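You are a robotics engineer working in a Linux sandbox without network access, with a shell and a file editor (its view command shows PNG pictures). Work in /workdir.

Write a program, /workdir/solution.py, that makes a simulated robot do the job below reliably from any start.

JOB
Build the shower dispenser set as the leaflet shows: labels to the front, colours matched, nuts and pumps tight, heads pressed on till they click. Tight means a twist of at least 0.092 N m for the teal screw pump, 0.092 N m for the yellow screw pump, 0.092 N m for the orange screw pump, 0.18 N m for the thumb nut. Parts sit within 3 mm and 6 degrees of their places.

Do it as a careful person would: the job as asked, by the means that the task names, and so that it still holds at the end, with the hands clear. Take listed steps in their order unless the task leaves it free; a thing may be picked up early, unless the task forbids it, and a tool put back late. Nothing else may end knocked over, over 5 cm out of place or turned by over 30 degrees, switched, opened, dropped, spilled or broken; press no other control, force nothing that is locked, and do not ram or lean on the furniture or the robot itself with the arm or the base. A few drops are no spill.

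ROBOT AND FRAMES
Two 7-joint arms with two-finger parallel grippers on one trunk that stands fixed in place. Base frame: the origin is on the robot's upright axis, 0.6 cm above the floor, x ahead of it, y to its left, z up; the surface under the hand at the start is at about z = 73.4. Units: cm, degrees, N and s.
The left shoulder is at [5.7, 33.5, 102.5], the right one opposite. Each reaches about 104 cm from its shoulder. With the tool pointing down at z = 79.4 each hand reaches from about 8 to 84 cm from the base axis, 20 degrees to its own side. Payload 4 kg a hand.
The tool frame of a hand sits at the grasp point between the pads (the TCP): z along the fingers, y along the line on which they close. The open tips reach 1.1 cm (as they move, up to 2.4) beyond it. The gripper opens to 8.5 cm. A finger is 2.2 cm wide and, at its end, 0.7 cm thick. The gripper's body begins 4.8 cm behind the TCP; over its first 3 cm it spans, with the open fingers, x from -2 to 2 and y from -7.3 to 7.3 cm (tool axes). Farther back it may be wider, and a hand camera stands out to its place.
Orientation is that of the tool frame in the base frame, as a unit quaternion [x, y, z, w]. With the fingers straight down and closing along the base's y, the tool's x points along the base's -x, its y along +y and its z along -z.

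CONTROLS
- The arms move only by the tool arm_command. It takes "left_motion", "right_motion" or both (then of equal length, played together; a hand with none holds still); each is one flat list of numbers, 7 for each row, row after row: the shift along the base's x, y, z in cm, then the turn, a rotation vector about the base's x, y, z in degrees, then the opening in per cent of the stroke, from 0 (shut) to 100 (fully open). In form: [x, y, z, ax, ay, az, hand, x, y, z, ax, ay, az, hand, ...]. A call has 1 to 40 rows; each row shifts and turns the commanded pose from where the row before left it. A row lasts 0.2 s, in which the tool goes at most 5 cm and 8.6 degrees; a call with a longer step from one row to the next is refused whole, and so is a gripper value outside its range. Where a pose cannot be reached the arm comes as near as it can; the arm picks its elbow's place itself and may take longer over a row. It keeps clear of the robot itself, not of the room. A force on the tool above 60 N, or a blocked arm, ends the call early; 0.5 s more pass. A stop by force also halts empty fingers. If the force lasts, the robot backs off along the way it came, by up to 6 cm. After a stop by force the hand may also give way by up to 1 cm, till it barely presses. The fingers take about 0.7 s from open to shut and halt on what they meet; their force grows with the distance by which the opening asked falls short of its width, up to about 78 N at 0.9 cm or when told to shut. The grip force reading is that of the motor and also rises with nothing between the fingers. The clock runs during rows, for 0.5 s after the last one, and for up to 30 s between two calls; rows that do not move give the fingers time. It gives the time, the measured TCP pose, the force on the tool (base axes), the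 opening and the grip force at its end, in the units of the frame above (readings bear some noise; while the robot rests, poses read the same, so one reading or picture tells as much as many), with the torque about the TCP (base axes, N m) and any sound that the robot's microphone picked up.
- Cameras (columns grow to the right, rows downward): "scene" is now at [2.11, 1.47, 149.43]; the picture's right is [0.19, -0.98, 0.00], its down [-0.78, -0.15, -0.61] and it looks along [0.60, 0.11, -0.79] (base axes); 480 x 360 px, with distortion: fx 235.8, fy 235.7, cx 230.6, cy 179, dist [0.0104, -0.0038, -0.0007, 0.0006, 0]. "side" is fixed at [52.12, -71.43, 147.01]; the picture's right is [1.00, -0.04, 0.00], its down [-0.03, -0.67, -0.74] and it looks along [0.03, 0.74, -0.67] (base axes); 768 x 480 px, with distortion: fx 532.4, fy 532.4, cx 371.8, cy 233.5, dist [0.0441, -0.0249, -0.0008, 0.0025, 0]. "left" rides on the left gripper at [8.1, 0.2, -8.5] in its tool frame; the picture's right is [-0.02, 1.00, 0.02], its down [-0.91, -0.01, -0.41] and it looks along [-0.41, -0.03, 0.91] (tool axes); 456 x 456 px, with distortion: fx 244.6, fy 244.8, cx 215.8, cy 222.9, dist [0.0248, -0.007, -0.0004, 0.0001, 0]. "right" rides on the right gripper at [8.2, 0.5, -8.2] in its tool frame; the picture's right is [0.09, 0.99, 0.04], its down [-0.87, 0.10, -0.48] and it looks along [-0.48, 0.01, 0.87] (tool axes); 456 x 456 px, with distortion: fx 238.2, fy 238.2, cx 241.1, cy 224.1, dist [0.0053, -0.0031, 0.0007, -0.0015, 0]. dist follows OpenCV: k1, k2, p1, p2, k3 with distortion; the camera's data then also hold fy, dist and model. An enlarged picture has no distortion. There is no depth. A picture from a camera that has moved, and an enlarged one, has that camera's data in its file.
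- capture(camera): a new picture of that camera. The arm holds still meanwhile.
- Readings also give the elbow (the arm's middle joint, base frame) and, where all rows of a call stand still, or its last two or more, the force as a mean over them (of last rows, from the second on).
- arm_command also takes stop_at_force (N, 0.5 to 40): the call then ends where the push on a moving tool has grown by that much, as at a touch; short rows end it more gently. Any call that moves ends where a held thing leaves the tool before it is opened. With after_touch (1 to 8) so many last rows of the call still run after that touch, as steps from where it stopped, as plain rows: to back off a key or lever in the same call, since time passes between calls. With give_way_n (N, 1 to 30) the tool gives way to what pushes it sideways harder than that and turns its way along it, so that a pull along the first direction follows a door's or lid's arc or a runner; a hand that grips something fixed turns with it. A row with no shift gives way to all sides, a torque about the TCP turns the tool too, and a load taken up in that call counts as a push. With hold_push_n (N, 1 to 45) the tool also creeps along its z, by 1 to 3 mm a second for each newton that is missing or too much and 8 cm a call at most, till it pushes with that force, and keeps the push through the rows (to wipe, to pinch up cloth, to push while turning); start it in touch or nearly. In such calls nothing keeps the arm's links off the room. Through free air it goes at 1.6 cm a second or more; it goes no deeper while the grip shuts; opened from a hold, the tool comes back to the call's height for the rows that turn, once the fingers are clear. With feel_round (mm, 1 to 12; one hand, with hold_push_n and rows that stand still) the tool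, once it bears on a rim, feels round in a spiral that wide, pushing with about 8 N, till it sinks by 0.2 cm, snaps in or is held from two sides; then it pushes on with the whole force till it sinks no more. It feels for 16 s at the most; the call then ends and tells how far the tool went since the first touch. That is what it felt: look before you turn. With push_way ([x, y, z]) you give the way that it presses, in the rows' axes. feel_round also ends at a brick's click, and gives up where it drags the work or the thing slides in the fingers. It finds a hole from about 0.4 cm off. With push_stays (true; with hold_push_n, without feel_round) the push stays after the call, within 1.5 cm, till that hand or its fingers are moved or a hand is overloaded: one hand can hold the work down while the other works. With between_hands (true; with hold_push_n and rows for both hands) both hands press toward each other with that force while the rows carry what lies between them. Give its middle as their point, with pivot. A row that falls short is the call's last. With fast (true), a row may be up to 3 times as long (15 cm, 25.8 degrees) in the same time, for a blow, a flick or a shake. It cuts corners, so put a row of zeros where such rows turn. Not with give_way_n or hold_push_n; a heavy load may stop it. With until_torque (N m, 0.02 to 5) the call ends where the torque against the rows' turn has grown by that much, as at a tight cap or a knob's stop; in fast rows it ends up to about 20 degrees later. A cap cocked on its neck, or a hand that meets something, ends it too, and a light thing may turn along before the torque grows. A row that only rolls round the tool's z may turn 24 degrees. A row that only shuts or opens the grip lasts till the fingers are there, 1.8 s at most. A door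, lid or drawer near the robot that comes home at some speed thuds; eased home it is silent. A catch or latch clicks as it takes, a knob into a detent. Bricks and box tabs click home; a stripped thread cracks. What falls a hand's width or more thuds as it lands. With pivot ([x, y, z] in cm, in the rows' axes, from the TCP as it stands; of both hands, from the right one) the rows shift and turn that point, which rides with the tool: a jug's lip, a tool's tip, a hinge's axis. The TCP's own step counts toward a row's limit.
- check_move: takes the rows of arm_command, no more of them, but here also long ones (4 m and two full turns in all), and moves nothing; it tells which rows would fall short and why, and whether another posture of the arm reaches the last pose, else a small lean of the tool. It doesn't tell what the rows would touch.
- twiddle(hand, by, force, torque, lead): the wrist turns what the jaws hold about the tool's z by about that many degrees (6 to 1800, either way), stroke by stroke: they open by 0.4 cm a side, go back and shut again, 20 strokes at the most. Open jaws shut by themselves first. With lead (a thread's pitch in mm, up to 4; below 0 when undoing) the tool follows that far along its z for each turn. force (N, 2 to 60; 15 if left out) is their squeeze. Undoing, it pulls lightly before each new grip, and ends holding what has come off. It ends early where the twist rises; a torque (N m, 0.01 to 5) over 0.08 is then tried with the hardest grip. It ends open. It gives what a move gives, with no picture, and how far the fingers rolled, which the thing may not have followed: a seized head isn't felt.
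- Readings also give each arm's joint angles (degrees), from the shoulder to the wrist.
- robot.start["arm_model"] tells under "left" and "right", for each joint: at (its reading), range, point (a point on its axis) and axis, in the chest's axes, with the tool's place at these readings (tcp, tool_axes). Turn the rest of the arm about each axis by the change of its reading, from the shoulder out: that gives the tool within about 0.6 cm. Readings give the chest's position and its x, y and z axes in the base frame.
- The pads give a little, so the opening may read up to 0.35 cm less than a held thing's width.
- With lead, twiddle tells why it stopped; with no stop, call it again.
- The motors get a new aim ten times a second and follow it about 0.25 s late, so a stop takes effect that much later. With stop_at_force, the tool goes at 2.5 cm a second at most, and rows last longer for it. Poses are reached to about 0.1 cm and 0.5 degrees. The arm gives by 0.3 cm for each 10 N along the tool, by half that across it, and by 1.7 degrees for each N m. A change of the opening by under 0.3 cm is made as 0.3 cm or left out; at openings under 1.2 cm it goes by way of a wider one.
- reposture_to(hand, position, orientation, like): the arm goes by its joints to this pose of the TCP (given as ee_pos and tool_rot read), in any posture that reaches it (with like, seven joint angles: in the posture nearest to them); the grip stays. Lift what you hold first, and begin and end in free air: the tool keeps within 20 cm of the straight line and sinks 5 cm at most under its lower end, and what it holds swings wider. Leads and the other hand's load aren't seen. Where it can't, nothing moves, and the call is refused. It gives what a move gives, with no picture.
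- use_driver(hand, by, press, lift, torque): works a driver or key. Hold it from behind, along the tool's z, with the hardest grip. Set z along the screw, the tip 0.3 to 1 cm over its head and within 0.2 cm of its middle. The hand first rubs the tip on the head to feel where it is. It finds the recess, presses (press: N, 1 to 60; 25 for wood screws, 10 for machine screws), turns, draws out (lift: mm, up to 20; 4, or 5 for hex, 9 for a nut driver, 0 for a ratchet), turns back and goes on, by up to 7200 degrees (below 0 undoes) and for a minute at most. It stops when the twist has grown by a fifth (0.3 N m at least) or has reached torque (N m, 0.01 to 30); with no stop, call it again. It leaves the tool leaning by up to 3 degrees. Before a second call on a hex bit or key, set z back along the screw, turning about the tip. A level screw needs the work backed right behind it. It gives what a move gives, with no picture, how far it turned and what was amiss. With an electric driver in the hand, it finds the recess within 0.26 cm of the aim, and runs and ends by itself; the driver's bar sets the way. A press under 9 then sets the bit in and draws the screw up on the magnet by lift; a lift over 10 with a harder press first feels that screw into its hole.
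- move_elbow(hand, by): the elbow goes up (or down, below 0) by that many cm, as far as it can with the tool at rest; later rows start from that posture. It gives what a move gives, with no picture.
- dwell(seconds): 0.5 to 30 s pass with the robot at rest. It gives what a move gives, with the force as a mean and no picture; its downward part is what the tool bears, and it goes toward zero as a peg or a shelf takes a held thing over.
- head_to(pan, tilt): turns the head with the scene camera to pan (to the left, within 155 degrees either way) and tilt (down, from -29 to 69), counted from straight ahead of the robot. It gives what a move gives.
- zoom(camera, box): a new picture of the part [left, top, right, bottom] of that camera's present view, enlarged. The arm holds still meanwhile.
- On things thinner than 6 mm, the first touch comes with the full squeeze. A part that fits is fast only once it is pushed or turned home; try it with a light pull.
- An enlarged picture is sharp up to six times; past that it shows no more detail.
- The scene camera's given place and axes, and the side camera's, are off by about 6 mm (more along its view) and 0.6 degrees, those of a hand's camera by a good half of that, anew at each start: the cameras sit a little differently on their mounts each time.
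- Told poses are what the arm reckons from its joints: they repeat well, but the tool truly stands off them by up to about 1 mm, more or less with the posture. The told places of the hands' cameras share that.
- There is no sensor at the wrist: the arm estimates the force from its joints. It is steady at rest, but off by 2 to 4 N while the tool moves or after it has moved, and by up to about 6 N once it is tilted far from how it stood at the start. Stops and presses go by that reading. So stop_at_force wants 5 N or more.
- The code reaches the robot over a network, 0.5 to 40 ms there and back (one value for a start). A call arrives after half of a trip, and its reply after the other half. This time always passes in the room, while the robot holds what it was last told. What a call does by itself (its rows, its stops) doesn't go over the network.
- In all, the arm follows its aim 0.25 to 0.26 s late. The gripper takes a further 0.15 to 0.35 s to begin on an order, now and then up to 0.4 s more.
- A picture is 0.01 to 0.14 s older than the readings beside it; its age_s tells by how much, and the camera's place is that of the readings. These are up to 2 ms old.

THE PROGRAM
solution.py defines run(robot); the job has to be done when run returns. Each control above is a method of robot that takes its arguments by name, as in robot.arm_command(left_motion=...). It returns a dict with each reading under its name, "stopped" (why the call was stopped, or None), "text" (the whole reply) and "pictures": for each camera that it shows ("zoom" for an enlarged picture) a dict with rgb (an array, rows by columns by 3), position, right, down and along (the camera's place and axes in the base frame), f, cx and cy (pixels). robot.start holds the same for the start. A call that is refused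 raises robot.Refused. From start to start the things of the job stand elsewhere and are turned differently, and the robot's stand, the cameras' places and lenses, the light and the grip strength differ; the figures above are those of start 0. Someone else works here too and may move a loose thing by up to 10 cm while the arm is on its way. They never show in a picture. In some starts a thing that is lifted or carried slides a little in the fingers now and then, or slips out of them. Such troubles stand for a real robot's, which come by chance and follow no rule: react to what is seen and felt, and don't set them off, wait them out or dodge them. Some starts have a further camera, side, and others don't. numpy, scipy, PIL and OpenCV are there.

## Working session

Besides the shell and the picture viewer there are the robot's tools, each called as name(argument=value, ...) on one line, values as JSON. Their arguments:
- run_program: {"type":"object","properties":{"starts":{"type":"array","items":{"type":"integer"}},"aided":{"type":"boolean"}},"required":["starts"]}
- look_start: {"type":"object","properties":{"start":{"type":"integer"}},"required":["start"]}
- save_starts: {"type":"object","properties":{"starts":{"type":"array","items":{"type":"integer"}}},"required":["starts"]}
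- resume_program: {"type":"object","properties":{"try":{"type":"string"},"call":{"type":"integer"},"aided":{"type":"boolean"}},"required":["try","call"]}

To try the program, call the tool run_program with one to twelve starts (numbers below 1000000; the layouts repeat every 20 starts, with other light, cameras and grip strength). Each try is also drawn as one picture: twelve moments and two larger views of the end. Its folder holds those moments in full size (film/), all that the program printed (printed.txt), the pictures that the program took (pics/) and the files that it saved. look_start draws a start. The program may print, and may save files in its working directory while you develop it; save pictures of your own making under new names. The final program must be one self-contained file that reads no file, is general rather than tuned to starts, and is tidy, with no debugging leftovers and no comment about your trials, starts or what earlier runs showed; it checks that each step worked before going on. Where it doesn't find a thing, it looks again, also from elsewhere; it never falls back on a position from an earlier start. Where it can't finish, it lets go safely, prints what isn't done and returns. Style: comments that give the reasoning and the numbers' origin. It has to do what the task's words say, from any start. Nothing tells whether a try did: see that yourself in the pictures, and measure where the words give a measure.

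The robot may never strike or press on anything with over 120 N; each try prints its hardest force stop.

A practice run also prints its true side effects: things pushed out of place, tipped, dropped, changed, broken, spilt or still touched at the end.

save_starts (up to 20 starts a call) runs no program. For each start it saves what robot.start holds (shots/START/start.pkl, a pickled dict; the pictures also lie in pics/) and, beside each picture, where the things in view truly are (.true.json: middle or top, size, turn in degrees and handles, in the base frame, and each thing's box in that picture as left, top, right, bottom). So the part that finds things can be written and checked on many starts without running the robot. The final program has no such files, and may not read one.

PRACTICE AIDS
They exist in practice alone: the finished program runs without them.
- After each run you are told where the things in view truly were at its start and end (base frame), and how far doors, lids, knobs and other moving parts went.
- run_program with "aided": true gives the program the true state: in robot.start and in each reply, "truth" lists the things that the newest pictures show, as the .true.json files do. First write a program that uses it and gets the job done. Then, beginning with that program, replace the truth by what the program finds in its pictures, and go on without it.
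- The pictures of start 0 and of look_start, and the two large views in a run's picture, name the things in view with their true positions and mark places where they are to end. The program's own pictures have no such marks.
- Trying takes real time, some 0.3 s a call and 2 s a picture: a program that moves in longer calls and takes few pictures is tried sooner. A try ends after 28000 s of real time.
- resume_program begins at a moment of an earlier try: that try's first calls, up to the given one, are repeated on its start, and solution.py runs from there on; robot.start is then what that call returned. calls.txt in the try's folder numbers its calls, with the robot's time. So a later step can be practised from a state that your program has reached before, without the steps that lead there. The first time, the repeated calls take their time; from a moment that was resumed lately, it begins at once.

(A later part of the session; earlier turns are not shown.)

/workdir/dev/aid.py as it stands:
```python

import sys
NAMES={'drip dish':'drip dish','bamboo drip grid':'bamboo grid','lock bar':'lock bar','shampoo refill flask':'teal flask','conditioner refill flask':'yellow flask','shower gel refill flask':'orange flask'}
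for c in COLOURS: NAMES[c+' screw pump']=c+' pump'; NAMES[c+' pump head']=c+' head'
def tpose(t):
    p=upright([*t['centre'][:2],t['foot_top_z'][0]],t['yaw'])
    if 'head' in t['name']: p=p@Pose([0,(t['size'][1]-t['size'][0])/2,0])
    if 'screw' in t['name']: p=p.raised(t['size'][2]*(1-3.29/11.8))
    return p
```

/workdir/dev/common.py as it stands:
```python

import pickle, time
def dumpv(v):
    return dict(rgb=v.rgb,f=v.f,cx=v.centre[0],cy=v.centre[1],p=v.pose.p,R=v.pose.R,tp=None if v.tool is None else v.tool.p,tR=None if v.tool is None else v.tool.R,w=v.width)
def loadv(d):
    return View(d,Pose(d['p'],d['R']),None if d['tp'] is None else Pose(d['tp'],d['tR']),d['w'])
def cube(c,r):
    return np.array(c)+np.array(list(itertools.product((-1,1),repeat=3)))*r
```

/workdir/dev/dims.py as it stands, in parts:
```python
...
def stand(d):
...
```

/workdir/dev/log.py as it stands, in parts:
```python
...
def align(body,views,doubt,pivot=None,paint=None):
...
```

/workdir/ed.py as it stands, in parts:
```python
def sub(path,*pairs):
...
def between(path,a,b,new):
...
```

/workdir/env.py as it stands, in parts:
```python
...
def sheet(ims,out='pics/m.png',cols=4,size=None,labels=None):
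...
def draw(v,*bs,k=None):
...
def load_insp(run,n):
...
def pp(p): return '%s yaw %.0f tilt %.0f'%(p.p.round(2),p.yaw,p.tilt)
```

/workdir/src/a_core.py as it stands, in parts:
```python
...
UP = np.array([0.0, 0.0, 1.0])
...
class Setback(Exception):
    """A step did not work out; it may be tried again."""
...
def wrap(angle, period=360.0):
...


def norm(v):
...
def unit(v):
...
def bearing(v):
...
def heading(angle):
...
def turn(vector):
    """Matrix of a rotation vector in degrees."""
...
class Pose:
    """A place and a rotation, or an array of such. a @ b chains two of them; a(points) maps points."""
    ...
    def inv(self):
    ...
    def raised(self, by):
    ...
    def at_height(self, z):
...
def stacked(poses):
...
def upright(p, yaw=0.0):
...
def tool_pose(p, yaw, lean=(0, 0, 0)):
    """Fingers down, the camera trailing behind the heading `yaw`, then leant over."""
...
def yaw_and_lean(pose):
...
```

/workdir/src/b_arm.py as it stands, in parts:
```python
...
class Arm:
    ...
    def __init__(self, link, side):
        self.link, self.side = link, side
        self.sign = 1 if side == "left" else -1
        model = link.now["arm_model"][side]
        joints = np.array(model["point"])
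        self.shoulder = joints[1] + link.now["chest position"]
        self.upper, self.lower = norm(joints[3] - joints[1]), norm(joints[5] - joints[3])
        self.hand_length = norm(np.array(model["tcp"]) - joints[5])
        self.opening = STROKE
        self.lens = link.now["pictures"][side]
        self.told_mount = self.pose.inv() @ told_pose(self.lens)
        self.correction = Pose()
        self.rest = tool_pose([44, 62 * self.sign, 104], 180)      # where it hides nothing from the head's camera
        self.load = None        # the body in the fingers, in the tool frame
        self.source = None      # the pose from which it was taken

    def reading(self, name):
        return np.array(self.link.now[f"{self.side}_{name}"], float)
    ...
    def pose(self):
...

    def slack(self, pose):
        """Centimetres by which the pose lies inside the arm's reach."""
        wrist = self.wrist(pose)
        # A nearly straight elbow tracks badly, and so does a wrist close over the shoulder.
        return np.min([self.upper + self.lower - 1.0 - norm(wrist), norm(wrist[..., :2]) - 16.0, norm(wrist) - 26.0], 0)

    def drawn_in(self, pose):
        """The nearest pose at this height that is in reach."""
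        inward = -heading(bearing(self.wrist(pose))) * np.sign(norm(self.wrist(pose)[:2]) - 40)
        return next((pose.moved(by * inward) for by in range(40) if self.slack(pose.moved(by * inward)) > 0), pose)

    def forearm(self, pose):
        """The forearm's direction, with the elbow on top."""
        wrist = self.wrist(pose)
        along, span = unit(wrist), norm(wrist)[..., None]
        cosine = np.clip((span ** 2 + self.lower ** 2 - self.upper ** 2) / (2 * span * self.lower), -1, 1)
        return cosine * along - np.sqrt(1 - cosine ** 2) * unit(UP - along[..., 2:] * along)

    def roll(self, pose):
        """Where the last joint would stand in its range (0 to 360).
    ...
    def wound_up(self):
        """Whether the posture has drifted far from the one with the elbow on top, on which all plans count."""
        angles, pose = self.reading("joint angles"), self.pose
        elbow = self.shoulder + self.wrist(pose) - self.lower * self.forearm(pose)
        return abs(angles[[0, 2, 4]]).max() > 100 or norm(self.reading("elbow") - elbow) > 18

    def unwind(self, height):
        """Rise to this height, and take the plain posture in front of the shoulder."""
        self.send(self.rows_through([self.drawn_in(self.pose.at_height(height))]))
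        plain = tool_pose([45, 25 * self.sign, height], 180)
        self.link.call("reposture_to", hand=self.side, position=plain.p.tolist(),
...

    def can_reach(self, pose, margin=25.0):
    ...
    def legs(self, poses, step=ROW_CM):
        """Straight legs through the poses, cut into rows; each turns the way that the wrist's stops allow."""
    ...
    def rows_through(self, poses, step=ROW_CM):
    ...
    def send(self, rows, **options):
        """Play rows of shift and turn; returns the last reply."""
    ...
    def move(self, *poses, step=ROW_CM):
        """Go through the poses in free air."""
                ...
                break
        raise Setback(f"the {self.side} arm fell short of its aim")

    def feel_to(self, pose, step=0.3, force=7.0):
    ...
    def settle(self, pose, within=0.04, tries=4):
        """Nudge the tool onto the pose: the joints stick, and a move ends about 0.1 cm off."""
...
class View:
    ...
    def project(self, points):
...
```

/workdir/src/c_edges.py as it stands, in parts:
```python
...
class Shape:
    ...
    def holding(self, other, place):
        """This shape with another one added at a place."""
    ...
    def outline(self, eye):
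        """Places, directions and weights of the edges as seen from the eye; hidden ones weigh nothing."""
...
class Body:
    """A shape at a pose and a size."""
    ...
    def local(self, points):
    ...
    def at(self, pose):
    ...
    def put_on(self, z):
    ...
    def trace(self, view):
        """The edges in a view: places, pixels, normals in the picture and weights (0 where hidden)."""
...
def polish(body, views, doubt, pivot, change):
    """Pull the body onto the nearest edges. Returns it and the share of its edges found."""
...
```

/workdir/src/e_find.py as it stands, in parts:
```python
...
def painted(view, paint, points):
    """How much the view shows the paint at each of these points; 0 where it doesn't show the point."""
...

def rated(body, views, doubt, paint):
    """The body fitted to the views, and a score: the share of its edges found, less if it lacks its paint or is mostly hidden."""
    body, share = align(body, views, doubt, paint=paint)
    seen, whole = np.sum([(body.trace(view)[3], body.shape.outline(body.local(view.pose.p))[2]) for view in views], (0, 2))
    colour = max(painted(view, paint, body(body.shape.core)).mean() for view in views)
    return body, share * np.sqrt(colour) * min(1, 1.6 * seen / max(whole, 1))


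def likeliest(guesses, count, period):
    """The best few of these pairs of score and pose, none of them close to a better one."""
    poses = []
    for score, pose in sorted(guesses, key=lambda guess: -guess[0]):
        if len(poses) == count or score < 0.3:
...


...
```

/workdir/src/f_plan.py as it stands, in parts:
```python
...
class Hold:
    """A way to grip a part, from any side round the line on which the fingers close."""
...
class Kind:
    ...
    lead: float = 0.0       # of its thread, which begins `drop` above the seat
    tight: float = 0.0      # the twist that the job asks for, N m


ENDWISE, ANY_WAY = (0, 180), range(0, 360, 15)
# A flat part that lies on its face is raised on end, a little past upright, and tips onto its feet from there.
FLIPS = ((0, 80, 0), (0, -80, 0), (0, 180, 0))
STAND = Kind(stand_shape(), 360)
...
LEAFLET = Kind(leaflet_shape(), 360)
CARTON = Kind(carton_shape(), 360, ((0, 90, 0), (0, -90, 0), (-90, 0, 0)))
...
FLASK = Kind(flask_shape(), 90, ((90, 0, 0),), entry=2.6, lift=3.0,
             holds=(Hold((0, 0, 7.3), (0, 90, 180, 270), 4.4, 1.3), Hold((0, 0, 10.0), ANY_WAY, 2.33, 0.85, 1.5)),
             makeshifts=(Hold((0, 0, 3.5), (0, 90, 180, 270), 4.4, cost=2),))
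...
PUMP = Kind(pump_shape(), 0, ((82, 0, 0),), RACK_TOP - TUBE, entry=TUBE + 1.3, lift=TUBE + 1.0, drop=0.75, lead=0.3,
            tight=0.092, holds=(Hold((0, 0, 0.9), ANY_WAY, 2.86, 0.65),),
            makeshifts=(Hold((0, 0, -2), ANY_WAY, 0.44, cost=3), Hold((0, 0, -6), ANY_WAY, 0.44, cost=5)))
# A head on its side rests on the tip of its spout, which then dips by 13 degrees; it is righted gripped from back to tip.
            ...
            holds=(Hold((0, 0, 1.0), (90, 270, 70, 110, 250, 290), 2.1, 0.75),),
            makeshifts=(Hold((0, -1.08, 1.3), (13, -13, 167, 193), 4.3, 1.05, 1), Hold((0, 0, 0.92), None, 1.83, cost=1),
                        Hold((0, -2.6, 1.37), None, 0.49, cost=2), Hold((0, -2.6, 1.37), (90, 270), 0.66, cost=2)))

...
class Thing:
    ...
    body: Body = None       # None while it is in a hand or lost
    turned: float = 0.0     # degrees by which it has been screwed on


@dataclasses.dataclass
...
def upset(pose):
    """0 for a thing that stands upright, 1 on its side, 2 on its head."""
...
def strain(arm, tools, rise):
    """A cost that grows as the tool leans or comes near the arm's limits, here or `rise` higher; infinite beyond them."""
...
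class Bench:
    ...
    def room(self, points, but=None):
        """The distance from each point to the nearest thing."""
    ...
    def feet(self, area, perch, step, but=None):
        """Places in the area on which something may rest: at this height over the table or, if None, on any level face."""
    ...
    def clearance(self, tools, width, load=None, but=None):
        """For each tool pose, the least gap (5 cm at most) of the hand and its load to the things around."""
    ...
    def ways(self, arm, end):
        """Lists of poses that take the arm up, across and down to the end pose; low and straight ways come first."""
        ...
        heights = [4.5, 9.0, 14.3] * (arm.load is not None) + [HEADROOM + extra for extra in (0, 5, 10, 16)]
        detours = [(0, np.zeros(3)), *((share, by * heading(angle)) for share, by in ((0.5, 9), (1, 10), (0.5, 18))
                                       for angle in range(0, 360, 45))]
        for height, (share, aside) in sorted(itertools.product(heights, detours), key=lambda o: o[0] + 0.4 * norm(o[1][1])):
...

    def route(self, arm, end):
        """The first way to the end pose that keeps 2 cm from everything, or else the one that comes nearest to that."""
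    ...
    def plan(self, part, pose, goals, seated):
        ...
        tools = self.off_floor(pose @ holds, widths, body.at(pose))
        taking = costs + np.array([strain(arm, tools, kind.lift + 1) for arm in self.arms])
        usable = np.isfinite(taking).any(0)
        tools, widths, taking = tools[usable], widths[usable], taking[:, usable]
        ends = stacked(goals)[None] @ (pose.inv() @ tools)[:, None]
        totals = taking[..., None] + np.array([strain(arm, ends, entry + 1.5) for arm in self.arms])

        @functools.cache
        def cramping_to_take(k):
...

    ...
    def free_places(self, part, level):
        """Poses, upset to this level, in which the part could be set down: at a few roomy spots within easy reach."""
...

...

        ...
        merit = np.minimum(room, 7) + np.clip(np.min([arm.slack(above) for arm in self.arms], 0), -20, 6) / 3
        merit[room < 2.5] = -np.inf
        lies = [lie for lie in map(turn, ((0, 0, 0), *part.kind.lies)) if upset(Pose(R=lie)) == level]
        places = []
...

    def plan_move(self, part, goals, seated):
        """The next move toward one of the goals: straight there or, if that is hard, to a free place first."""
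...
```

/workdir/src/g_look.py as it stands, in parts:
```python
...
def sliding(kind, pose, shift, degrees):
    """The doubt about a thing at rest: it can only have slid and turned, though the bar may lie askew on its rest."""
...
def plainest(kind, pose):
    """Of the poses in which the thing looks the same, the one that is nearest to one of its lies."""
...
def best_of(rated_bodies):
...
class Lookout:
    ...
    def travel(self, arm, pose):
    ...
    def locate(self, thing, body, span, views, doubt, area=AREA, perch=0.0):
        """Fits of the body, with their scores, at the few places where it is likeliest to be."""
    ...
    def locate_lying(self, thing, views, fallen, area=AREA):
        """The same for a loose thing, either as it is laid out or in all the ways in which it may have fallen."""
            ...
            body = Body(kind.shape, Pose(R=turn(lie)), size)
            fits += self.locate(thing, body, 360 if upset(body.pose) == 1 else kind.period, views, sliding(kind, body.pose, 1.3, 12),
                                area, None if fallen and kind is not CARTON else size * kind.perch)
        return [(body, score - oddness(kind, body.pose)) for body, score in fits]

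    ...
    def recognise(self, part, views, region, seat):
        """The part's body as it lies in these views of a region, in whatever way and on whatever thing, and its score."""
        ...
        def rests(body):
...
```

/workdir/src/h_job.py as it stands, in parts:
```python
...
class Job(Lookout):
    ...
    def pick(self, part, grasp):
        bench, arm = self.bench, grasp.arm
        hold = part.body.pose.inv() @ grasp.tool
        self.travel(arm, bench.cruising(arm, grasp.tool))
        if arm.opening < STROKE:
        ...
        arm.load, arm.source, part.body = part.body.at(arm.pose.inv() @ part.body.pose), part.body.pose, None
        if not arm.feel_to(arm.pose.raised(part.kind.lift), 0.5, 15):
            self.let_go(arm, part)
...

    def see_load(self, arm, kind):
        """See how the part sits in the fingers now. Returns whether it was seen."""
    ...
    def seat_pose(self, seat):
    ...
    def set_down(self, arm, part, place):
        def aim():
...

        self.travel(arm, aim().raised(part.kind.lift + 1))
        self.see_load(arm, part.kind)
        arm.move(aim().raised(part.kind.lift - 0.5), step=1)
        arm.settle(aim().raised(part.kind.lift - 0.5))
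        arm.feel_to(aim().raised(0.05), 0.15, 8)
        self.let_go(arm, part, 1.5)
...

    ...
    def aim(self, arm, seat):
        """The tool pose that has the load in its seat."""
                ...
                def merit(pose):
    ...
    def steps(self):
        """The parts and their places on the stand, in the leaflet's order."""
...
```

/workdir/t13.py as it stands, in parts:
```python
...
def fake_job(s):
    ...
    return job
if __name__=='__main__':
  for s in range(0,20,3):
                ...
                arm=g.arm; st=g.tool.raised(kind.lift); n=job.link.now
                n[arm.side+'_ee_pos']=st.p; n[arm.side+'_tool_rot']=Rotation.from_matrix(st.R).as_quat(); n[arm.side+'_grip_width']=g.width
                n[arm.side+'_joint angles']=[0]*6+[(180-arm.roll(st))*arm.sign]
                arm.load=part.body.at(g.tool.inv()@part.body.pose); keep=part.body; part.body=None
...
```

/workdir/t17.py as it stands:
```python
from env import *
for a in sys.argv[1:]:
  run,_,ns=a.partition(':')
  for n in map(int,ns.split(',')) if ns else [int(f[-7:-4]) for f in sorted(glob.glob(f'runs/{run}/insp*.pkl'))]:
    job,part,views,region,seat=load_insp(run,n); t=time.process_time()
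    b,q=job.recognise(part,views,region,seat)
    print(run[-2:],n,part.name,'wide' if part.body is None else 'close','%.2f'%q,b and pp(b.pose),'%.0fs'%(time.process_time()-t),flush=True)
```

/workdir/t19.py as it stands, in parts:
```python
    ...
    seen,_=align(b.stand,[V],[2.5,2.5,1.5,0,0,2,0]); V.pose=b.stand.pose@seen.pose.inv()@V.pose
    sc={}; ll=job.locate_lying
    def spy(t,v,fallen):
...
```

View /workdir/pics/m.png

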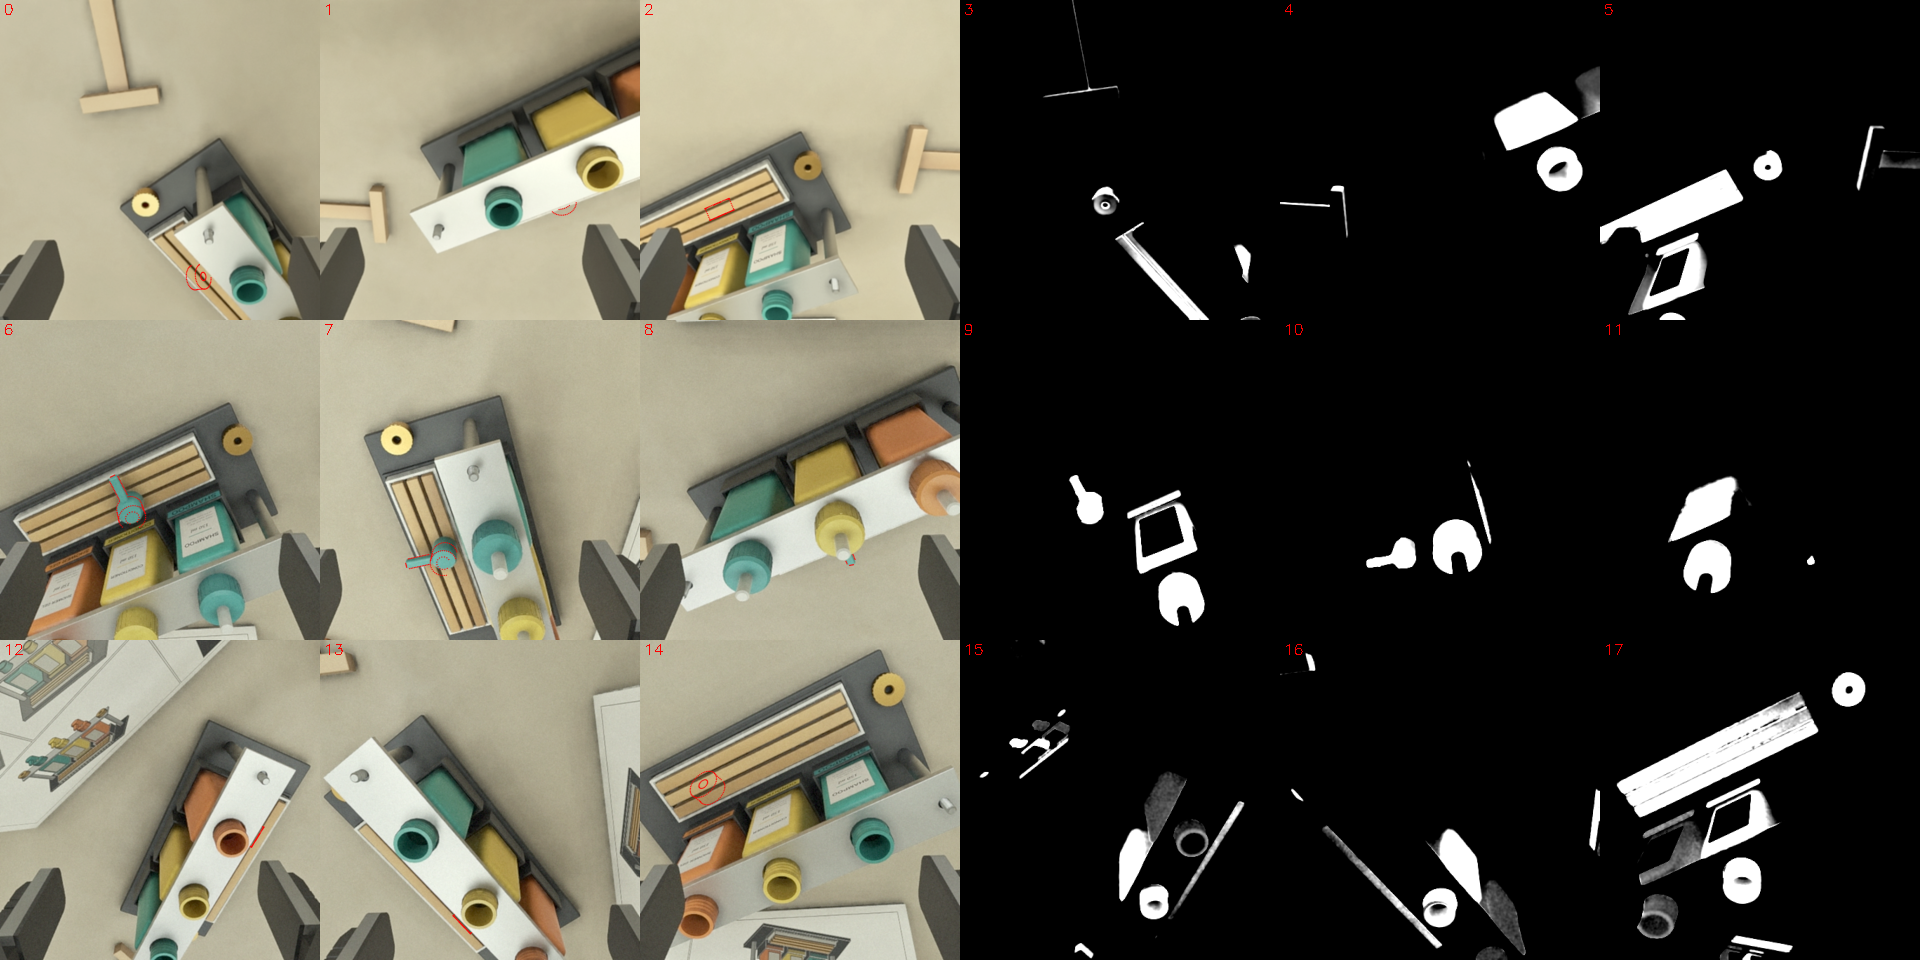

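```bash
cd /workdir && cat > t20.py <<'E'
from env import *
for run,n,p,yaw in (('023_start43',133,[49.9,3.8,75.8],0),('023_start43',135,[49.9,3.8,75.8],0),('023_start43',239,[54.96,-5.3,77.64],-70)):
    job,part,views,region,seat=load_insp(run,n); b=job.bench
    body=Body(part.kind.shape,upright(p,yaw),b.stand.size)
    r,q=rated(body,views,[.7,.7,.5,0,0,10*bool(part.kind.period),0],part.paint); print(n,'true',pp(r.pose),q,'table',b.table,'region',region.min(0),region.max(0))
    area=list(zip(region.min(0)[:2], region.max(0)[:2]))
    f=b.feet(area,None,0.4,part.body); near=f[norm(f[:,:2]-p[:2])<0.5]; print(np.unique(near[:,2].round(2)))
    for bb,qq in job.locate_lying(part,views,True,area): print('   ',pp(bb.pose),'%.2f'%qq)
E
python t20.py
```

```text
133 true [49.93  3.89 75.85] yaw 0 tilt 0 0.5067752 table 74.78946737360616 region [40.04  -9.94  74.789] [66.04  16.06  74.789]
[74.79 75.73]
    [49.93  3.87 75.73] yaw 0 tilt 0 0.48
    [55.53 -7.43 77.5 ] yaw 0 tilt 0 0.07
    [51.66  0.28 77.5 ] yaw 0 tilt 0 0.14
    [54.6  -6.05 77.5 ] yaw 0 tilt 0 0.11
    [58.5  -4.   78.14] yaw 0 tilt 0 0.02
    [54.98 -7.85 78.7 ] yaw 131 tilt 90 0.11
    [56.03 -7.37 78.7 ] yaw -79 tilt 90 0.14
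    [55.47 -5.73 78.7 ] yaw -62 tilt 90 0.13
    [54.04 -6.11 78.7 ] yaw 115 tilt 90 0.13
    [53.53 -1.96 78.7 ] yaw -80 tilt 90 0.14
135 true [49.96  3.75 75.86] yaw 0 tilt 0 0.41430583530002174 table 74.78946737360616 region [ 49.    -16.     74.789] [75.    10.    74.789]
[74.79 75.73]
    [49.94  3.76 75.73] yaw 0 tilt 0 0.32
    [ 57.17 -11.22  77.5 ] yaw 0 tilt 0 0.16
    [56.27 -9.24 77.5 ] yaw 0 tilt 0 0.14
    [53.95 -2.01 77.5 ] yaw 0 tilt 0 0.04
    [53.08 -0.18 77.5 ] yaw 0 tilt 0 0.04
    [ 57.59 -12.15  78.7 ] yaw 27 tilt 90 0.27
    [50.44  4.61 76.  ] yaw -28 tilt 90 0.06
    [56.14 -8.07 78.7 ] yaw -51 tilt 90 0.17
    [49.89  3.87 76.  ] yaw 111 tilt 90 0.06
    [49.57  2.73 76.  ] yaw 155 tilt 90 0.07
239 true [54.97 -5.27 77.63] yaw -70 tilt 0 0.6435948 table 74.78946737360616 region [ 43.21  -15.38   74.789] [69.21  10.62  74.789]
[74.79 77.5 ]
    [54.97 -5.32 77.5 ] yaw -69 tilt 0 0.43
    [54.98 -5.32 77.5 ] yaw -156 tilt 0 0.32
    [54.97 -5.32 77.5 ] yaw 84 tilt 0 0.22
    [54.98 -5.32 77.5 ] yaw 52 tilt 0 0.23
    [54.99 -5.32 77.5 ] yaw -129 tilt 0 0.24
    [54.8  -4.38 78.55] yaw 16 tilt 90 0.22
    [56.97 -3.39 76.79] yaw -177 tilt 90 0.00
    [54.17 -5.78 78.55] yaw 113 tilt 90 0.14
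    [55.7  -4.76 78.55] yaw -62 tilt 90 0.19
    [54.87 -6.07 78.55] yaw 173 tilt 90 0.17
    [54.15 -5.72 78.55] yaw 109 tilt 90 0.18
    [55.66 -5.72 78.55] yaw -130 tilt 90 0.20
    [54.04 -5.17 78.55] yaw 81 tilt 90 0.16
    [55.81 -5.12 78.55] yaw -80 tilt 90 0.16
    [54.82 -4.35 78.55] yaw 9 tilt 90 0.17
    [54.94 -5.27 79.34] yaw 124 tilt 180 0.37
    [54.95 -5.27 79.34] yaw 11 tilt 180 0.31
    [54.95 -5.27 79.34] yaw -97 tilt 180 0.27
    [54.95 -5.27 79.34] yaw -142 tilt 180 0.30
    [54.94 -5.27 79.34] yaw 42 tilt 180 0.31
```

```bash
cd /workdir && cat > t21.py <<'E'
from env import *
job,part,views,region,seat=load_insp('023_start43',157)
b,q=job.recognise(part,views,region,seat); print(q,pp(b.pose))
for v in views:
    print(b.trace(v)[3].sum(), b.shape.outline(b.local(v.pose.p))[2].sum(), polish(b,[v],np.array([.01,.01,.01,0,0,0,0]),b.pose.p,np.zeros(7))[1], v.edges.grain)
print(rated(b,views,[.01,.01,.01,0,0,0,0],'brass')[1])
ims=[]
for v in views:
    c=v.project(b.pose.p)*2; im=draw(v,b); x,y=int(c[0]),int(c[1]); ims.append(im[max(0,y-150):y+150,max(0,x-150):x+150])
sheet(ims,cols=3,size=500)
E
python t21.py
```

```text
0.5514125 [ 57.49 -10.47  78.03] yaw 173 tilt 60
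74.0 104.0 0.9335260435244525 3.1444472074508667
74.0 102.0 0.9603901405445844 2.9388447999954224
96.5 98.0 0.09518448911266576 3.2146361470222473
0.6093711
```

View /workdir/pics/m.png

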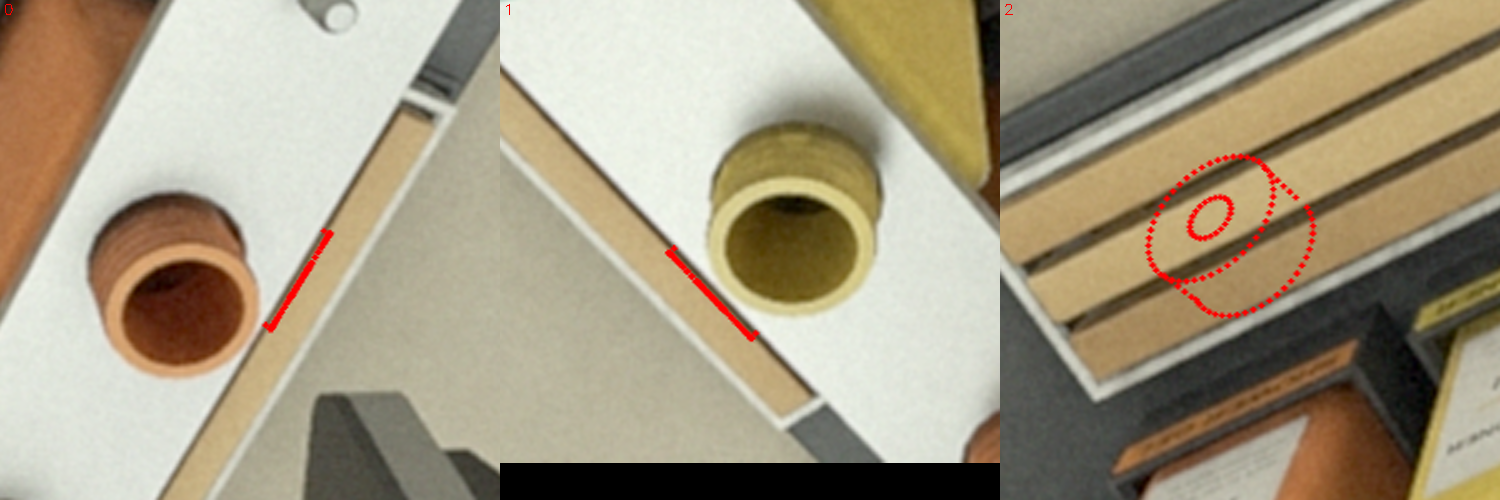

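```bash
cd /workdir && python - <<'E'
from ed import *
between('src/e_find.py','def rated(','def likeliest(','''def rated(body, views, doubt, paint):
    """The body fitted to the views, and a score: the share of its edges found, less if it lacks its paint or is mostly hidden."""
    body, _ = align(body, views, doubt, paint=paint)
    seen, whole = np.sum([(body.trace(view)[3], body.shape.outline(body.local(view.pose.p))[2]) for view in views], 2).T
    shares = np.array([polish(body, [view], np.zeros(7), body.pose.p, np.zeros(7))[1] for view in views])
    # A false fit may lie on other things' edges in some views, but not in all: the harmonic mean heeds the worst.
    share = 1 / np.average(1 / (shares + 0.02), weights=seen * (shares > 0) + 1e-6) - 0.02
    colour = max(painted(view, paint, body(body.shape.core)).mean() for view in views)
    return body, share * np.sqrt(colour) * min(1, 1.6 * seen.sum() / max(whole.sum(), 1))


''')
sub('src/g_look.py','''            fits += self.locate(thing, body, 360 if upset(body.pose) == 1 else kind.period, views, sliding(kind, body.pose, 1.3, 12),
                                area, None if fallen and kind is not CARTON else size * kind.perch)
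''','''            doubt = np.maximum(sliding(kind, body.pose, 1.3, 12), [0, 0, 0.2 * (len(views) > 1), 0, 0, 0, 0])
            fits += self.locate(thing, body, 360 if upset(body.pose) == 1 else kind.period, views, doubt,
                                area, None if fallen and kind is not CARTON else size * kind.perch)
''')
E
sed -n 1,30p ed.py; grep -n "def likeliest" src/e_find.py; (timeout 550 python t17.py 023_start43:133,135,155,157,158 > /tmp/a.txt &  timeout 550 python t17.py 023_start43:239,240 021_start6:115,116,126,132 > /tmp/b.txt; wait; cat /tmp/a.txt /tmp/b.txt)
```

```text
def sub(path,*pairs):
    path='/workdir/'+path
    s=open(path).read()
    for a,b in zip(pairs[::2],pairs[1::2]):
        assert s.count(a)==1,(path,a,s.count(a))
        s=s.replace(a,b)
    open(path,'w').write(s)
def between(path,a,b,new):
    path='/workdir/'+path
    s=open(path).read()
    assert s.count(a)==1,(path,a,s.count(a))
    i=s.index(a); j=s.index(b,i+1) if b else len(s)
    open(path,'w').write(s[:i]+new+s[j:])
59:def likeliest(guesses, count, period):
43 133 first thumb nut wide 0.19 [49.84  3.89 76.88] yaw -167 tilt 94 10s
43 135 first thumb nut wide 0.37 [50.14  3.92 76.11] yaw -159 tilt 16 9s
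43 155 first thumb nut wide 0.17 [55.39 -6.09 78.76] yaw -54 tilt 90 9s
43 157 first thumb nut wide 0.31 [ 57.83 -11.88  78.81] yaw 25 tilt 90 9s
43 158 first thumb nut wide 0.27 [49.66  3.75 76.16] yaw 51 tilt 19 9s
43 239 teal head wide 0.42 [54.9  -4.96 80.3 ] yaw 111 tilt 167 15s
43 240 teal head close 0.18 [54.82 -6.22 78.56] yaw 170 tilt 90 13s
t6 115 teal head wide 0.36 [ 59.93 -26.39  75.72] yaw 166 tilt 89 9s
t6 116 teal head close 0.42 [ 59.87 -26.41  75.86] yaw 166 tilt 89 7s
t6 126 teal head close 0.46 [ 59.89 -26.41  75.78] yaw 167 tilt 90 9s
t6 132 teal head close 0.48 [ 59.89 -26.42  75.77] yaw 167 tilt 90 9s
```

```bash
cd /workdir && python - <<'E'
from ed import *
between('src/g_look.py','        def rests(body):','        return best_of(fit for fit in fits if rests','''        def rests(body):
            edges = body.shape.samples
            gaps = np.minimum(bench.room(body(edges[:, :3]), part.body), body(edges[:, :3])[:, 2] - bench.table)
            # The models of the rack and of the seats have no holes; the bar's rest has no model.
            sunk = gaps.min() < -0.5 and kind is not PUMP and norm(body.pose.p - seat.p) > 2
            return not sunk and (gaps - abs(edges[:, 9])).min() < 0.5 + kind.perch

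''')
E
(timeout 550 python t17.py 023_start43:133,135,155,157,158 > /tmp/a.txt &  timeout 550 python t17.py 023_start43:239,240 021_start6:115,116,126,132 > /tmp/b.txt; wait; cat /tmp/a.txt /tmp/b.txt)
```

```text
43 133 first thumb nut wide 0.50 [49.93  3.89 75.85] yaw 0 tilt 0 10s
43 135 first thumb nut wide 0.41 [49.96  3.75 75.85] yaw 0 tilt 0 10s
43 155 first thumb nut wide 0.57 [49.92  3.87 75.8 ] yaw 0 tilt 0 9s
43 157 first thumb nut wide 0.41 [49.96  3.76 75.87] yaw 0 tilt 0 9s
43 158 first thumb nut wide 0.58 [49.95  3.78 75.89] yaw 0 tilt 0 9s
43 239 teal head wide 0.64 [54.97 -5.27 77.63] yaw -70 tilt 0 15s
43 240 teal head close 0.52 [54.97 -5.3  77.65] yaw -70 tilt 0 13s
t6 115 teal head wide 0.36 [ 59.93 -26.39  75.72] yaw 166 tilt 89 9s
t6 116 teal head close 0.42 [ 59.87 -26.41  75.86] yaw 166 tilt 89 7s
t6 126 teal head close 0.46 [ 59.89 -26.41  75.78] yaw 167 tilt 90 8s
t6 132 teal head close 0.48 [ 59.89 -26.42  75.77] yaw 167 tilt 90 8s
```

```bash
cd /workdir && python - <<'E'
from ed import *
sub('t19.py',"    sc={}; ll=","""    lf=job.things['leaflet']; board = Body(LEAFLET.shape, upright(z * UP, -150) @ Pose(R=turn((59, 0, 0))), 1.07)
    lf.body,lq=best_of(job.locate(lf, board, 120, [V], [3, 3, 0, 0, 0, 8, 0.09]))
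    sb,sq=best_of(job.locate(Thing("stand", STAND, "black"), Body(STAND.shape, Pose(74 * UP), 1.02), 360, [V], [1.5, 1.5, 0, 0, 0, 8, 0.08]))
    print('leaflet %.2f stand %.2f e%.1f %.0f'%(lq,sq,norm(sb.pose.p-b.stand.pose.p),wrap(sb.pose.yaw-b.stand.pose.yaw)),end=' | ')
    sc={}; ll=""")
E
(timeout 570 python t19.py > /tmp/a.txt 2>&1 &  timeout 570 python t17.py 023_start48 > /tmp/b.txt 2>&1; wait; cat /tmp/a.txt | sed 's/ thumb nut//g'; cat /tmp/b.txt)
```

```text
leaflet 0.71 stand 0.66 e0.0 -0 | 0 first e0.1 [[0.69, 0.67]]; second e0.1 [[0.67, 0.07]] 13s
leaflet 0.78 stand 0.64 e0.0 0 | 1 lock bar e0.8 [[0.62, 0.25]]; first e0.2 [[0.66, 0.65]]; second e0.2 [[0.65, 0.13]] 16s
leaflet 0.75 stand 0.65 e0.0 0 | 2 first e0.1 [[0.67, 0.66]]; second e0.2 [[0.66, 0.0]] 15s
leaflet 0.53 stand 0.58 e0.0 -0 | 3 first e0.1 [[0.63, 0.62]]; second e0.1 [[0.62, 0.16]] 15s
leaflet 0.69 stand 0.66 e0.0 -0 | 4 first e0.1 [[0.71, 0.66]]; second e0.3 [[0.66, 0.05]] 14s
leaflet 0.76 stand 0.60 e0.0 0 | 5 first e0.1 [[0.67, 0.15]]; second e0.2 [[0.67, 0.15]] 13s
leaflet 0.74 stand 0.65 e0.0 0 | 6 lock bar e1.1 [[0.57, 0.18]]; first e0.1 [[0.67, 0.64]]; second e0.1 [[0.64, 0.15]] 15s
leaflet 0.60 stand 0.64 e0.0 0 | 7 first e0.3 [[0.65, 0.56]]; second e0.3 [[0.56, 0.16]] 13s
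leaflet 0.67 stand 0.68 e0.0 0 | 8 first e0.1 [[0.67, 0.66]]; second e0.2 [[0.66, 0.16]] 14s
leaflet 0.76 stand 0.65 e0.0 -0 | 9 first e0.1 [[0.7, 0.66]]; second e0.2 [[0.66, 0.0]] 14s
48 9 drip dish close 0.73 [30.98 -3.98 75.01] yaw 81 tilt 0 18s
48 14 drip dish close 0.66 [51.24  9.93 75.97] yaw 16 tilt 1 19s
48 28 bamboo grid close 0.77 [51.24 10.02 76.35] yaw 16 tilt 0 19s
48 37 teal flask close 0.53 [43.91 23.73 77.14] yaw 80 tilt 90 11s
48 64 yellow flask close 0.55 [49.52 15.36 81.1 ] yaw 32 tilt 99 12s
48 86 orange flask close 0.59 [55.68 17.13 75.98] yaw 15 tilt 0 7s
48 94 lock bar close 0.91 [47.82 22.61 74.97] yaw 27 tilt 0 15s
48 104 lock bar close 0.89 [33.18  5.   74.95] yaw 89 tilt 0 11s
48 118 teal pump close 0.54 [ 47.52 -37.19  76.5 ] yaw -34 tilt 90 8s
48 132 yellow pump close 0.06 [52.47  9.63 78.59] yaw -80 tilt 83 9s
48 133 yellow pump wide 0.58 [ 66.06 -16.72  76.42] yaw 56 tilt 90 7s
48 134 yellow pump close 0.58 [ 66.05 -16.71  76.46] yaw -125 tilt 90 7s
48 137 yellow pump close 0.06 [43.16 -7.68 76.79] yaw -114 tilt 82 6s
48 138 yellow pump wide 0.57 [ 66.06 -16.72  76.42] yaw 56 tilt 90 6s
48 139 yellow pump close 0.56 [ 66.07 -16.72  76.44] yaw 56 tilt 90 6s
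48 142 yellow pump close 0.10 [47.34  8.37 78.59] yaw 99 tilt 82 6s
48 143 yellow pump wide 0.55 [ 66.07 -16.72  76.42] yaw 56 tilt 90 6s
48 144 yellow pump close 0.58 [ 66.08 -16.73  76.45] yaw 56 tilt 90 7s
48 149 orange pump close 0.07 [53.39 15.05 82.05] yaw 31 tilt 95 8s
48 150 orange pump wide 0.40 [68.69  5.68 76.45] yaw 171 tilt 91 10s
48 151 orange pump close 0.51 [68.73  5.65 76.48] yaw 177 tilt 90 6s
48 168 teal head close 0.56 [47.93  2.42 75.04] yaw 154 tilt 0 12s
48 182 orange head close 0.51 [56.03 -0.22 76.07] yaw -128 tilt 90 12s
```

```bash
cd /workdir && python - <<'E'
from ed import *
between('src/b_arm.py','    def slack(self, pose):','    def forearm(','''    def slack(self, pose):
        """Centimetres by which the pose lies inside the arm's reach."""
        wrist = self.wrist(pose)
        from_other = wrist[..., :2] + [0, 2 * self.shoulder[1]]
        # A nearly straight elbow tracks badly, and so does a wrist close over the shoulder or near the other arm.
        return np.min([self.upper + self.lower - 1.0 - norm(wrist), norm(wrist[..., :2]) - 16.0, norm(wrist) - 26.0,
                       norm(from_other) - 22.0], 0)

    def drawn_in(self, pose):
        """The nearest pose at this height that is in reach: shifted toward the middle of the reach, or leaning less."""
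        yaw, lean = yaw_and_lean(pose)
        inward = -heading(bearing(self.wrist(pose))) * np.sign(norm(self.wrist(pose)[:2]) - 40)
        changes = sorted(itertools.product(range(40), np.arange(0, norm(lean) + 0.01, 3)), key=lambda pair: 3 * pair[0] + pair[1])
        options = (tool_pose(pose.p + by * inward, yaw, lean - less * unit(lean)) for by, less in changes)
        return next((option for option in options if self.can_reach(option, 0)), pose)

''')
sub('src/b_arm.py','''        self.source = None      # the pose from which it was taken
''','''        self.source = None      # the pose from which it was taken
        self.balked = False     # whether a move has fallen short in its present posture
''','''        return abs(angles[[0, 2, 4]]).max() > 100 or norm''','''        return self.balked or abs(angles[[0, 2, 4]]).max() > 100 or norm''',
'''        self.send(self.rows_through([self.drawn_in(self.pose.at_height(height))]))
''','''        self.balked = False
        self.send(self.rows_through([self.drawn_in(self.pose.at_height(height))]))
''','''                break
        raise Setback(f"the {self.side} arm fell short''','''                break
        self.balked = True
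        raise Setback(f"the {self.side} arm fell short''')
sub('src/f_plan.py','''    tight: float = 0.0      # the twist that the job asks for, N m
''','''    tight: float = 0.0      # the twist that the job asks for, N m

    def lift_at(self, pose):
        return 2.0 if upset(pose) else self.lift
''',
'''            makeshifts=(Hold((0, 0, -2), ANY_WAY, 0.44, cost=3), Hold((0, 0, -6), ANY_WAY, 0.44, cost=5)))''',
'''            makeshifts=(Hold((0, 0, 2.9), ANY_WAY, 0.78, cost=2), Hold((0, 0, -1.3), ANY_WAY, 1.1, cost=2),
                        *(Hold((0, 0, z), ANY_WAY, 0.44, cost=-z) for z in (-4, -7))))''',
'''            makeshifts=(Hold((0, -1.08, 1.3), (13, -13, 167, 193), 4.3, 1.05, 1), Hold((0, 0, 0.92), None, 1.83, cost=1),
                        Hold((0, -2.6, 1.37), None, 0.49, cost=2), Hold((0, -2.6, 1.37), (90, 270), 0.66, cost=2)))''',
'''            makeshifts=(Hold((0, -1.08, 1.3), (5, -5, 175, 185), 4.3, 1.05, 1),
                        Hold((0, -1.08, 1.3), (13, -13, 167, 193), 4.3, 1.05, 3), Hold((0, 0, 0.92), None, 1.83, cost=1),
                        Hold((0, -2.6, 1.37), None, 0.49, cost=2), Hold((0, -2.6, 1.37), (90, 270), 0.66, cost=2)))''',
'''    turned: float = 0.0     # degrees by which it has been screwed on
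''','''    turned: float = 0.0     # degrees by which it has been screwed on
    tried: tuple = ()       # tool poses at which a hand has gone for it; a further try had better be a different one
''',
'''for share, by in ((0.5, 9), (1, 10), (0.5, 18))
''','''for share, by in ((0.5, 9), (1, 10), (0.01, 11), (0.5, 18))
''',
'''        taking = costs + np.array([strain(arm, tools, kind.lift + 1) for arm in self.arms])
''','''        repeats = sum((norm(tools.p - tried.p) < 1.5) & (norm(norm(tools.R - tried.R)) < 0.6) for tried in part.tried)
        taking = costs + repeats + np.array([strain(arm, tools, kind.lift_at(pose) + 1) for arm in self.arms])
''',
'''        merit[room < 2.5] = -np.inf
''','''        merit = np.where(room < 2.5, -np.inf, merit - norm(spots - part.body.pose.p) / 25)
''',
'''        totals = taking[..., None] + np.array([strain(arm, ends, entry + 1.5) for arm in self.arms])
''','''        totals = taking[..., None] + np.array([strain(arm, ends, entry + 1.5) for arm in self.arms])
        totals += norm(stacked(goals).p - pose.p) / 40 * (not seated)
''')
sub('src/h_job.py','''        hold = part.body.pose.inv() @ grasp.tool
''','''        hold, part.tried = part.body.pose.inv() @ grasp.tool, (*part.tried, grasp.tool)
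''','arm.pose.raised(part.kind.lift), 0.5, 15)','arm.pose.raised(part.kind.lift_at(arm.source)), 0.5, 15)',
'''        self.travel(arm, aim().raised(part.kind.lift + 1))
        self.see_load(arm, part.kind)
        arm.move(aim().raised(part.kind.lift - 0.5), step=1)
        arm.settle(aim().raised(part.kind.lift - 0.5))
''','''        lift = part.kind.lift_at(place)
        self.travel(arm, aim().raised(lift + 1))
        self.see_load(arm, part.kind)
        arm.move(aim().raised(lift - 0.5), step=1)
        arm.settle(aim().raised(lift - 0.5))
''')
E
ls runs/023_start48/state_* runs/021_start6/state_sb* | xargs -n1 basename | tr '\n' ' '; grep -a -n "SETBACK\|^yellow pump: \|saved sb" runs/023_start48/log.txt | cut -c1-90 | grep -a -v SETBACK | tr '\n' ';'
```

```text
state_sb1.pkl state_sb2.pkl state_sb3.pkl state_sb4.pkl state_sb5.pkl state_sb6.pkl state_sb7.pkl state_bamboo_grid.pkl state_drip_dish.pkl state_orange_flask.pkl state_orange_pump.pkl state_ready.pkl state_sb1.pkl state_sb10.pkl state_sb11.pkl state_sb12.pkl state_sb13.pkl state_sb14.pkl state_sb15.pkl state_sb16.pkl state_sb17.pkl state_sb18.pkl state_sb19.pkl state_sb2.pkl state_sb3.pkl state_sb4.pkl state_sb5.pkl state_sb6.pkl state_sb7.pkl state_sb8.pkl state_sb9.pkl state_teal_flask.pkl state_teal_head.pkl state_teal_pump.pkl state_yellow_flask.pkl 11:== saved sb1 call 45 t 93.1;22:== saved sb2 call 79 t 187.0;48:== saved sb3 call 143 t 321.7;67:== saved sb4 call 191 t 412.4;115:== saved sb5 call 301 t 614.3;157:== saved sb6 call 393 t 789.3;176:== saved sb7 call 438 t 868.5;194:== saved sb8 call 491 t 976.1;210:== saved sb9 call 533 t 1059.9;215:== saved sb10 call 551 t 1095.8;224:== saved sb11 call 563 t 1122.0;254:== saved sb12 call 653 t 1297.0;255:yellow pump: dropped;262:== saved sb13 call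 688 t 1377.3;263:yellow pump: neither arm can take it there;270:== saved sb14 call 721 t 1478.3;271:yellow pump: neither arm can take it there;278:== saved sb15 call 754 t 1580.4;279:yellow pump: neither arm can take it there;286:== saved sb16 call 765 t 1620.2;327:== saved sb17 call 914 t 1886.3;355:== saved sb18 call 989 t 2028.0;377:== saved sb19 call 1049 t 2169.5;
```

```bash
cd /workdir && cat > t22.py <<'E'
from t13 import *
import collections
def put(job,arm,st,w):
    n=job.link.now
    n[arm.side+'_ee_pos']=st.p; n[arm.side+'_tool_rot']=Rotation.from_matrix(st.R).as_quat(); n[arm.side+'_grip_width']=w
    n[arm.side+'_joint angles']=[0]*6+[(180-arm.roll(st))*arm.sign]
def simulate(job,part,place):
    b=job.bench; kind=part.kind; out=[]
    goals=[job.seat_pose(upright(place,y)) for y in range(0,360,360 if kind is FLASK else kind.period or 30)]
    for _ in range(6):
        level=upset(part.body.pose)*(kind is not PUMP)
        g=b.plan_move(part,b.free_places(part,max(level-1,0)),False) if level else b.plan_move(part,goals,True)
        out.append('%s%.1f/%.0f/w%.1f'%(g.arm.side[0],g.cost,180-g.tool.tilt,g.width))
        arm=g.arm; put(job,arm,g.tool.raised(kind.lift_at(part.body.pose)),g.width)
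        arm.load=part.body.at(g.tool.inv()@part.body.pose); keep=part.body; part.body=None
        try: b.route(arm,g.goal.raised(kind.entry+1.5 if g.goal in goals else kind.lift_at(g.goal)+1)@arm.load.pose.inv())
        finally: arm.load=None; part.body=keep.at(g.goal)
        if g.goal in goals: return out
    raise Setback('loops')
if __name__=='__main__':
  res=collections.defaultdict(list)
  for s in map(int,sys.argv[1].split(',')):
    rng=np.random.default_rng(s); job=fake_job(s); b=job.bench
    for name,place in job.steps():
        part=job.things[name]; kind=part.kind
        if part.body is not None and (len(sys.argv)<3 or name.split()[-1] in sys.argv[2]):
            home=part.body; seat=b.stand(place)
            for _ in range(int(sys.argv[3]) if len(sys.argv)>3 else 1):
                lies=list(kind.lies)+[(0,0,0)]*(kind is not PUMP)
                if kind.lies is FLIPS: lies=[(0,0,0)]
                while True:
                    p=home.pose.p+rng.uniform()*(seat-home.pose.p)+rng.normal(size=3)*5
                    body=home.at(Pose(p,turn(rng.uniform(0,360)*UP)@turn(lies[rng.integers(len(lies))]))).put_on(b.table)
                    e=body.shape.samples
                    if (b.room(body(e[:,:3]),home)-abs(e[:,9])).min()>0: break
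                part.body=body; t=time.process_time()
                try: o=simulate(job,part,place); ok=1
                except Setback as ex: o=str(ex); ok=0
                t=time.process_time()-t; res[name.split()[-1]].append(ok); part.body=home
                if not ok or t>25: print(s,name,pp(body.pose),'gap %.1f'%(b.room(body(e[:,:3]),home)-abs(e[:,9])).min(),o,'%.0fs'%t,flush=True)
        b.stand=Body(b.stand.shape.holding(kind.shape,np.array(place)),b.stand.pose,b.stand.size); b.things.remove(part)
  print({k:'%d/%d'%(sum(v),len(v)) for k,v in res.items()})
E
cat > t23.py <<'E'
from t22 import *
for run,n in (('023_start48',134),('021_start6',116),('023_start43',158),('023_start43',240)):
    job,part,views,region,seat=load_insp(run,n)
    body,q=job.recognise(part,views,region,seat); part.body=body.at(plainest(part.kind,body.pose)); t=time.time()
    try: print(run,part.name,simulate(job,part,dict(job.steps())[part.name]),time.time()-t)
    except Setback as e: print(run,part.name,e,time.time()-t)
E
export OMP_NUM_THREADS=1 OPENBLAS_NUM_THREADS=1; (timeout 570 python t23.py > /tmp/a.txt 2>&1; timeout 400 python t22.py 10,11,12,13,14,15 >> /tmp/a.txt 2>&1) &  timeout 570 python t22.py 0,1,2,3,4,5,6,7 > /tmp/b.txt 2>&1; wait; cat /tmp/a.txt /tmp/b.txt
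```

```text
023_start48 yellow pump the right arm has no free way 14.211527109146118
021_start6 teal head ['r16.1/17/w0.5', 'l8.1/46/w4.4', 'l0.2/0/w2.2'] 11.808381795883179
023_start43 first thumb nut ['l1.6/0/w2.4'] 0.13757896423339844
023_start43 teal head ['l5.3/15/w2.1'] 7.593691349029541
11 orange pump [56.93 -1.76 75.32] yaw 104 tilt 82 gap 0.4 ['l12.4/36/w2.9'] 27s
{'dish': '6/6', 'grid': '6/6', 'flask': '18/18', 'bar': '6/6', 'nut': '12/12', 'pump': '18/18', 'head': '18/18'}
0 yellow flask [61.86 21.63 75.54] yaw 82 tilt 90 gap 0.1 neither arm can take it there 2s
0 second thumb nut [77.36 15.   73.4 ] yaw -27 tilt 0 gap 0.4 neither arm can take it there 13s
4 orange head [60.21 -0.   76.34] yaw 116 tilt 180 gap 5.5 ['l11.2/0/w2.2', 'l7.8/45/w4.6', 'l13.1/2/w1.9', 'l7.8/46/w4.6', 'l0.2/0/w2.2'] 29s
{'dish': '8/8', 'grid': '8/8', 'flask': '23/24', 'bar': '8/8', 'nut': '15/16', 'pump': '24/24', 'head': '24/24'}
```

```bash
cd /workdir && cat > t24.py <<'E'
from t22 import *
job,part,views,region,seat=load_insp('023_start48',134); b=job.bench; kind=part.kind
body,q=job.recognise(part,views,region,seat); part.body=body.at(plainest(part.kind,body.pose))
sheet([draw(v,part.body,job.things['rack'].body) for v in views],cols=3,size=450)
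goals=[job.seat_pose(upright(dict(job.steps())[part.name],y)) for y in range(0,360,30)]
g=b.plan_move(part,goals,True); print(g.cost,g.width,pp(g.tool),g.goal in goals,pp(g.goal),pp(job.things['rack'].body.pose))
arm=g.arm; put(job,arm,g.tool.raised(2),g.width); arm.load=part.body.at(g.tool.inv()@part.body.pose); part.body=None
end=g.goal.raised(3)@arm.load.pose.inv(); r=[]
for way in b.ways(arm,end):
    path = stacked([pose for leg in arm.legs(way, 2.0) for pose in leg]); gaps=b.clearance(path,arm.width,arm.load); r.append((gaps.min(),gaps[:12],arm.slack(path).min()))
for x in sorted(r,key=lambda x:-x[0])[:3]: print(x)
E
python t24.py
```

```text
20.712968133797062 0.7698385200585737 [ 69.29 -19.53  78.29] yaw -25 tilt 146 False [ 46.7  -12.75  76.36] yaw -150 tilt 82 [ 59.64 -15.32  74.96] yaw 123 tilt 0
(np.float64(0.24926176636433642), array([0.974, 0.837, 1.029, 0.277, 0.249, 1.424, 2.312, 3.101, 3.101, 2.497, 2.751, 3.432]), np.float64(0.2565333430927552))
(np.float64(0.24926176636433642), array([0.974, 0.837, 1.029, 0.277, 0.249, 1.424, 2.312, 3.101, 3.101, 2.702, 2.736, 3.07 ]), np.float64(0.2565333430927552))
(np.float64(0.24926176636433642), array([0.974, 0.837, 1.029, 0.277, 0.249, 1.424, 2.312, 3.101, 3.101, 2.318, 1.849, 1.806]), np.float64(0.2565333430927552))
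```

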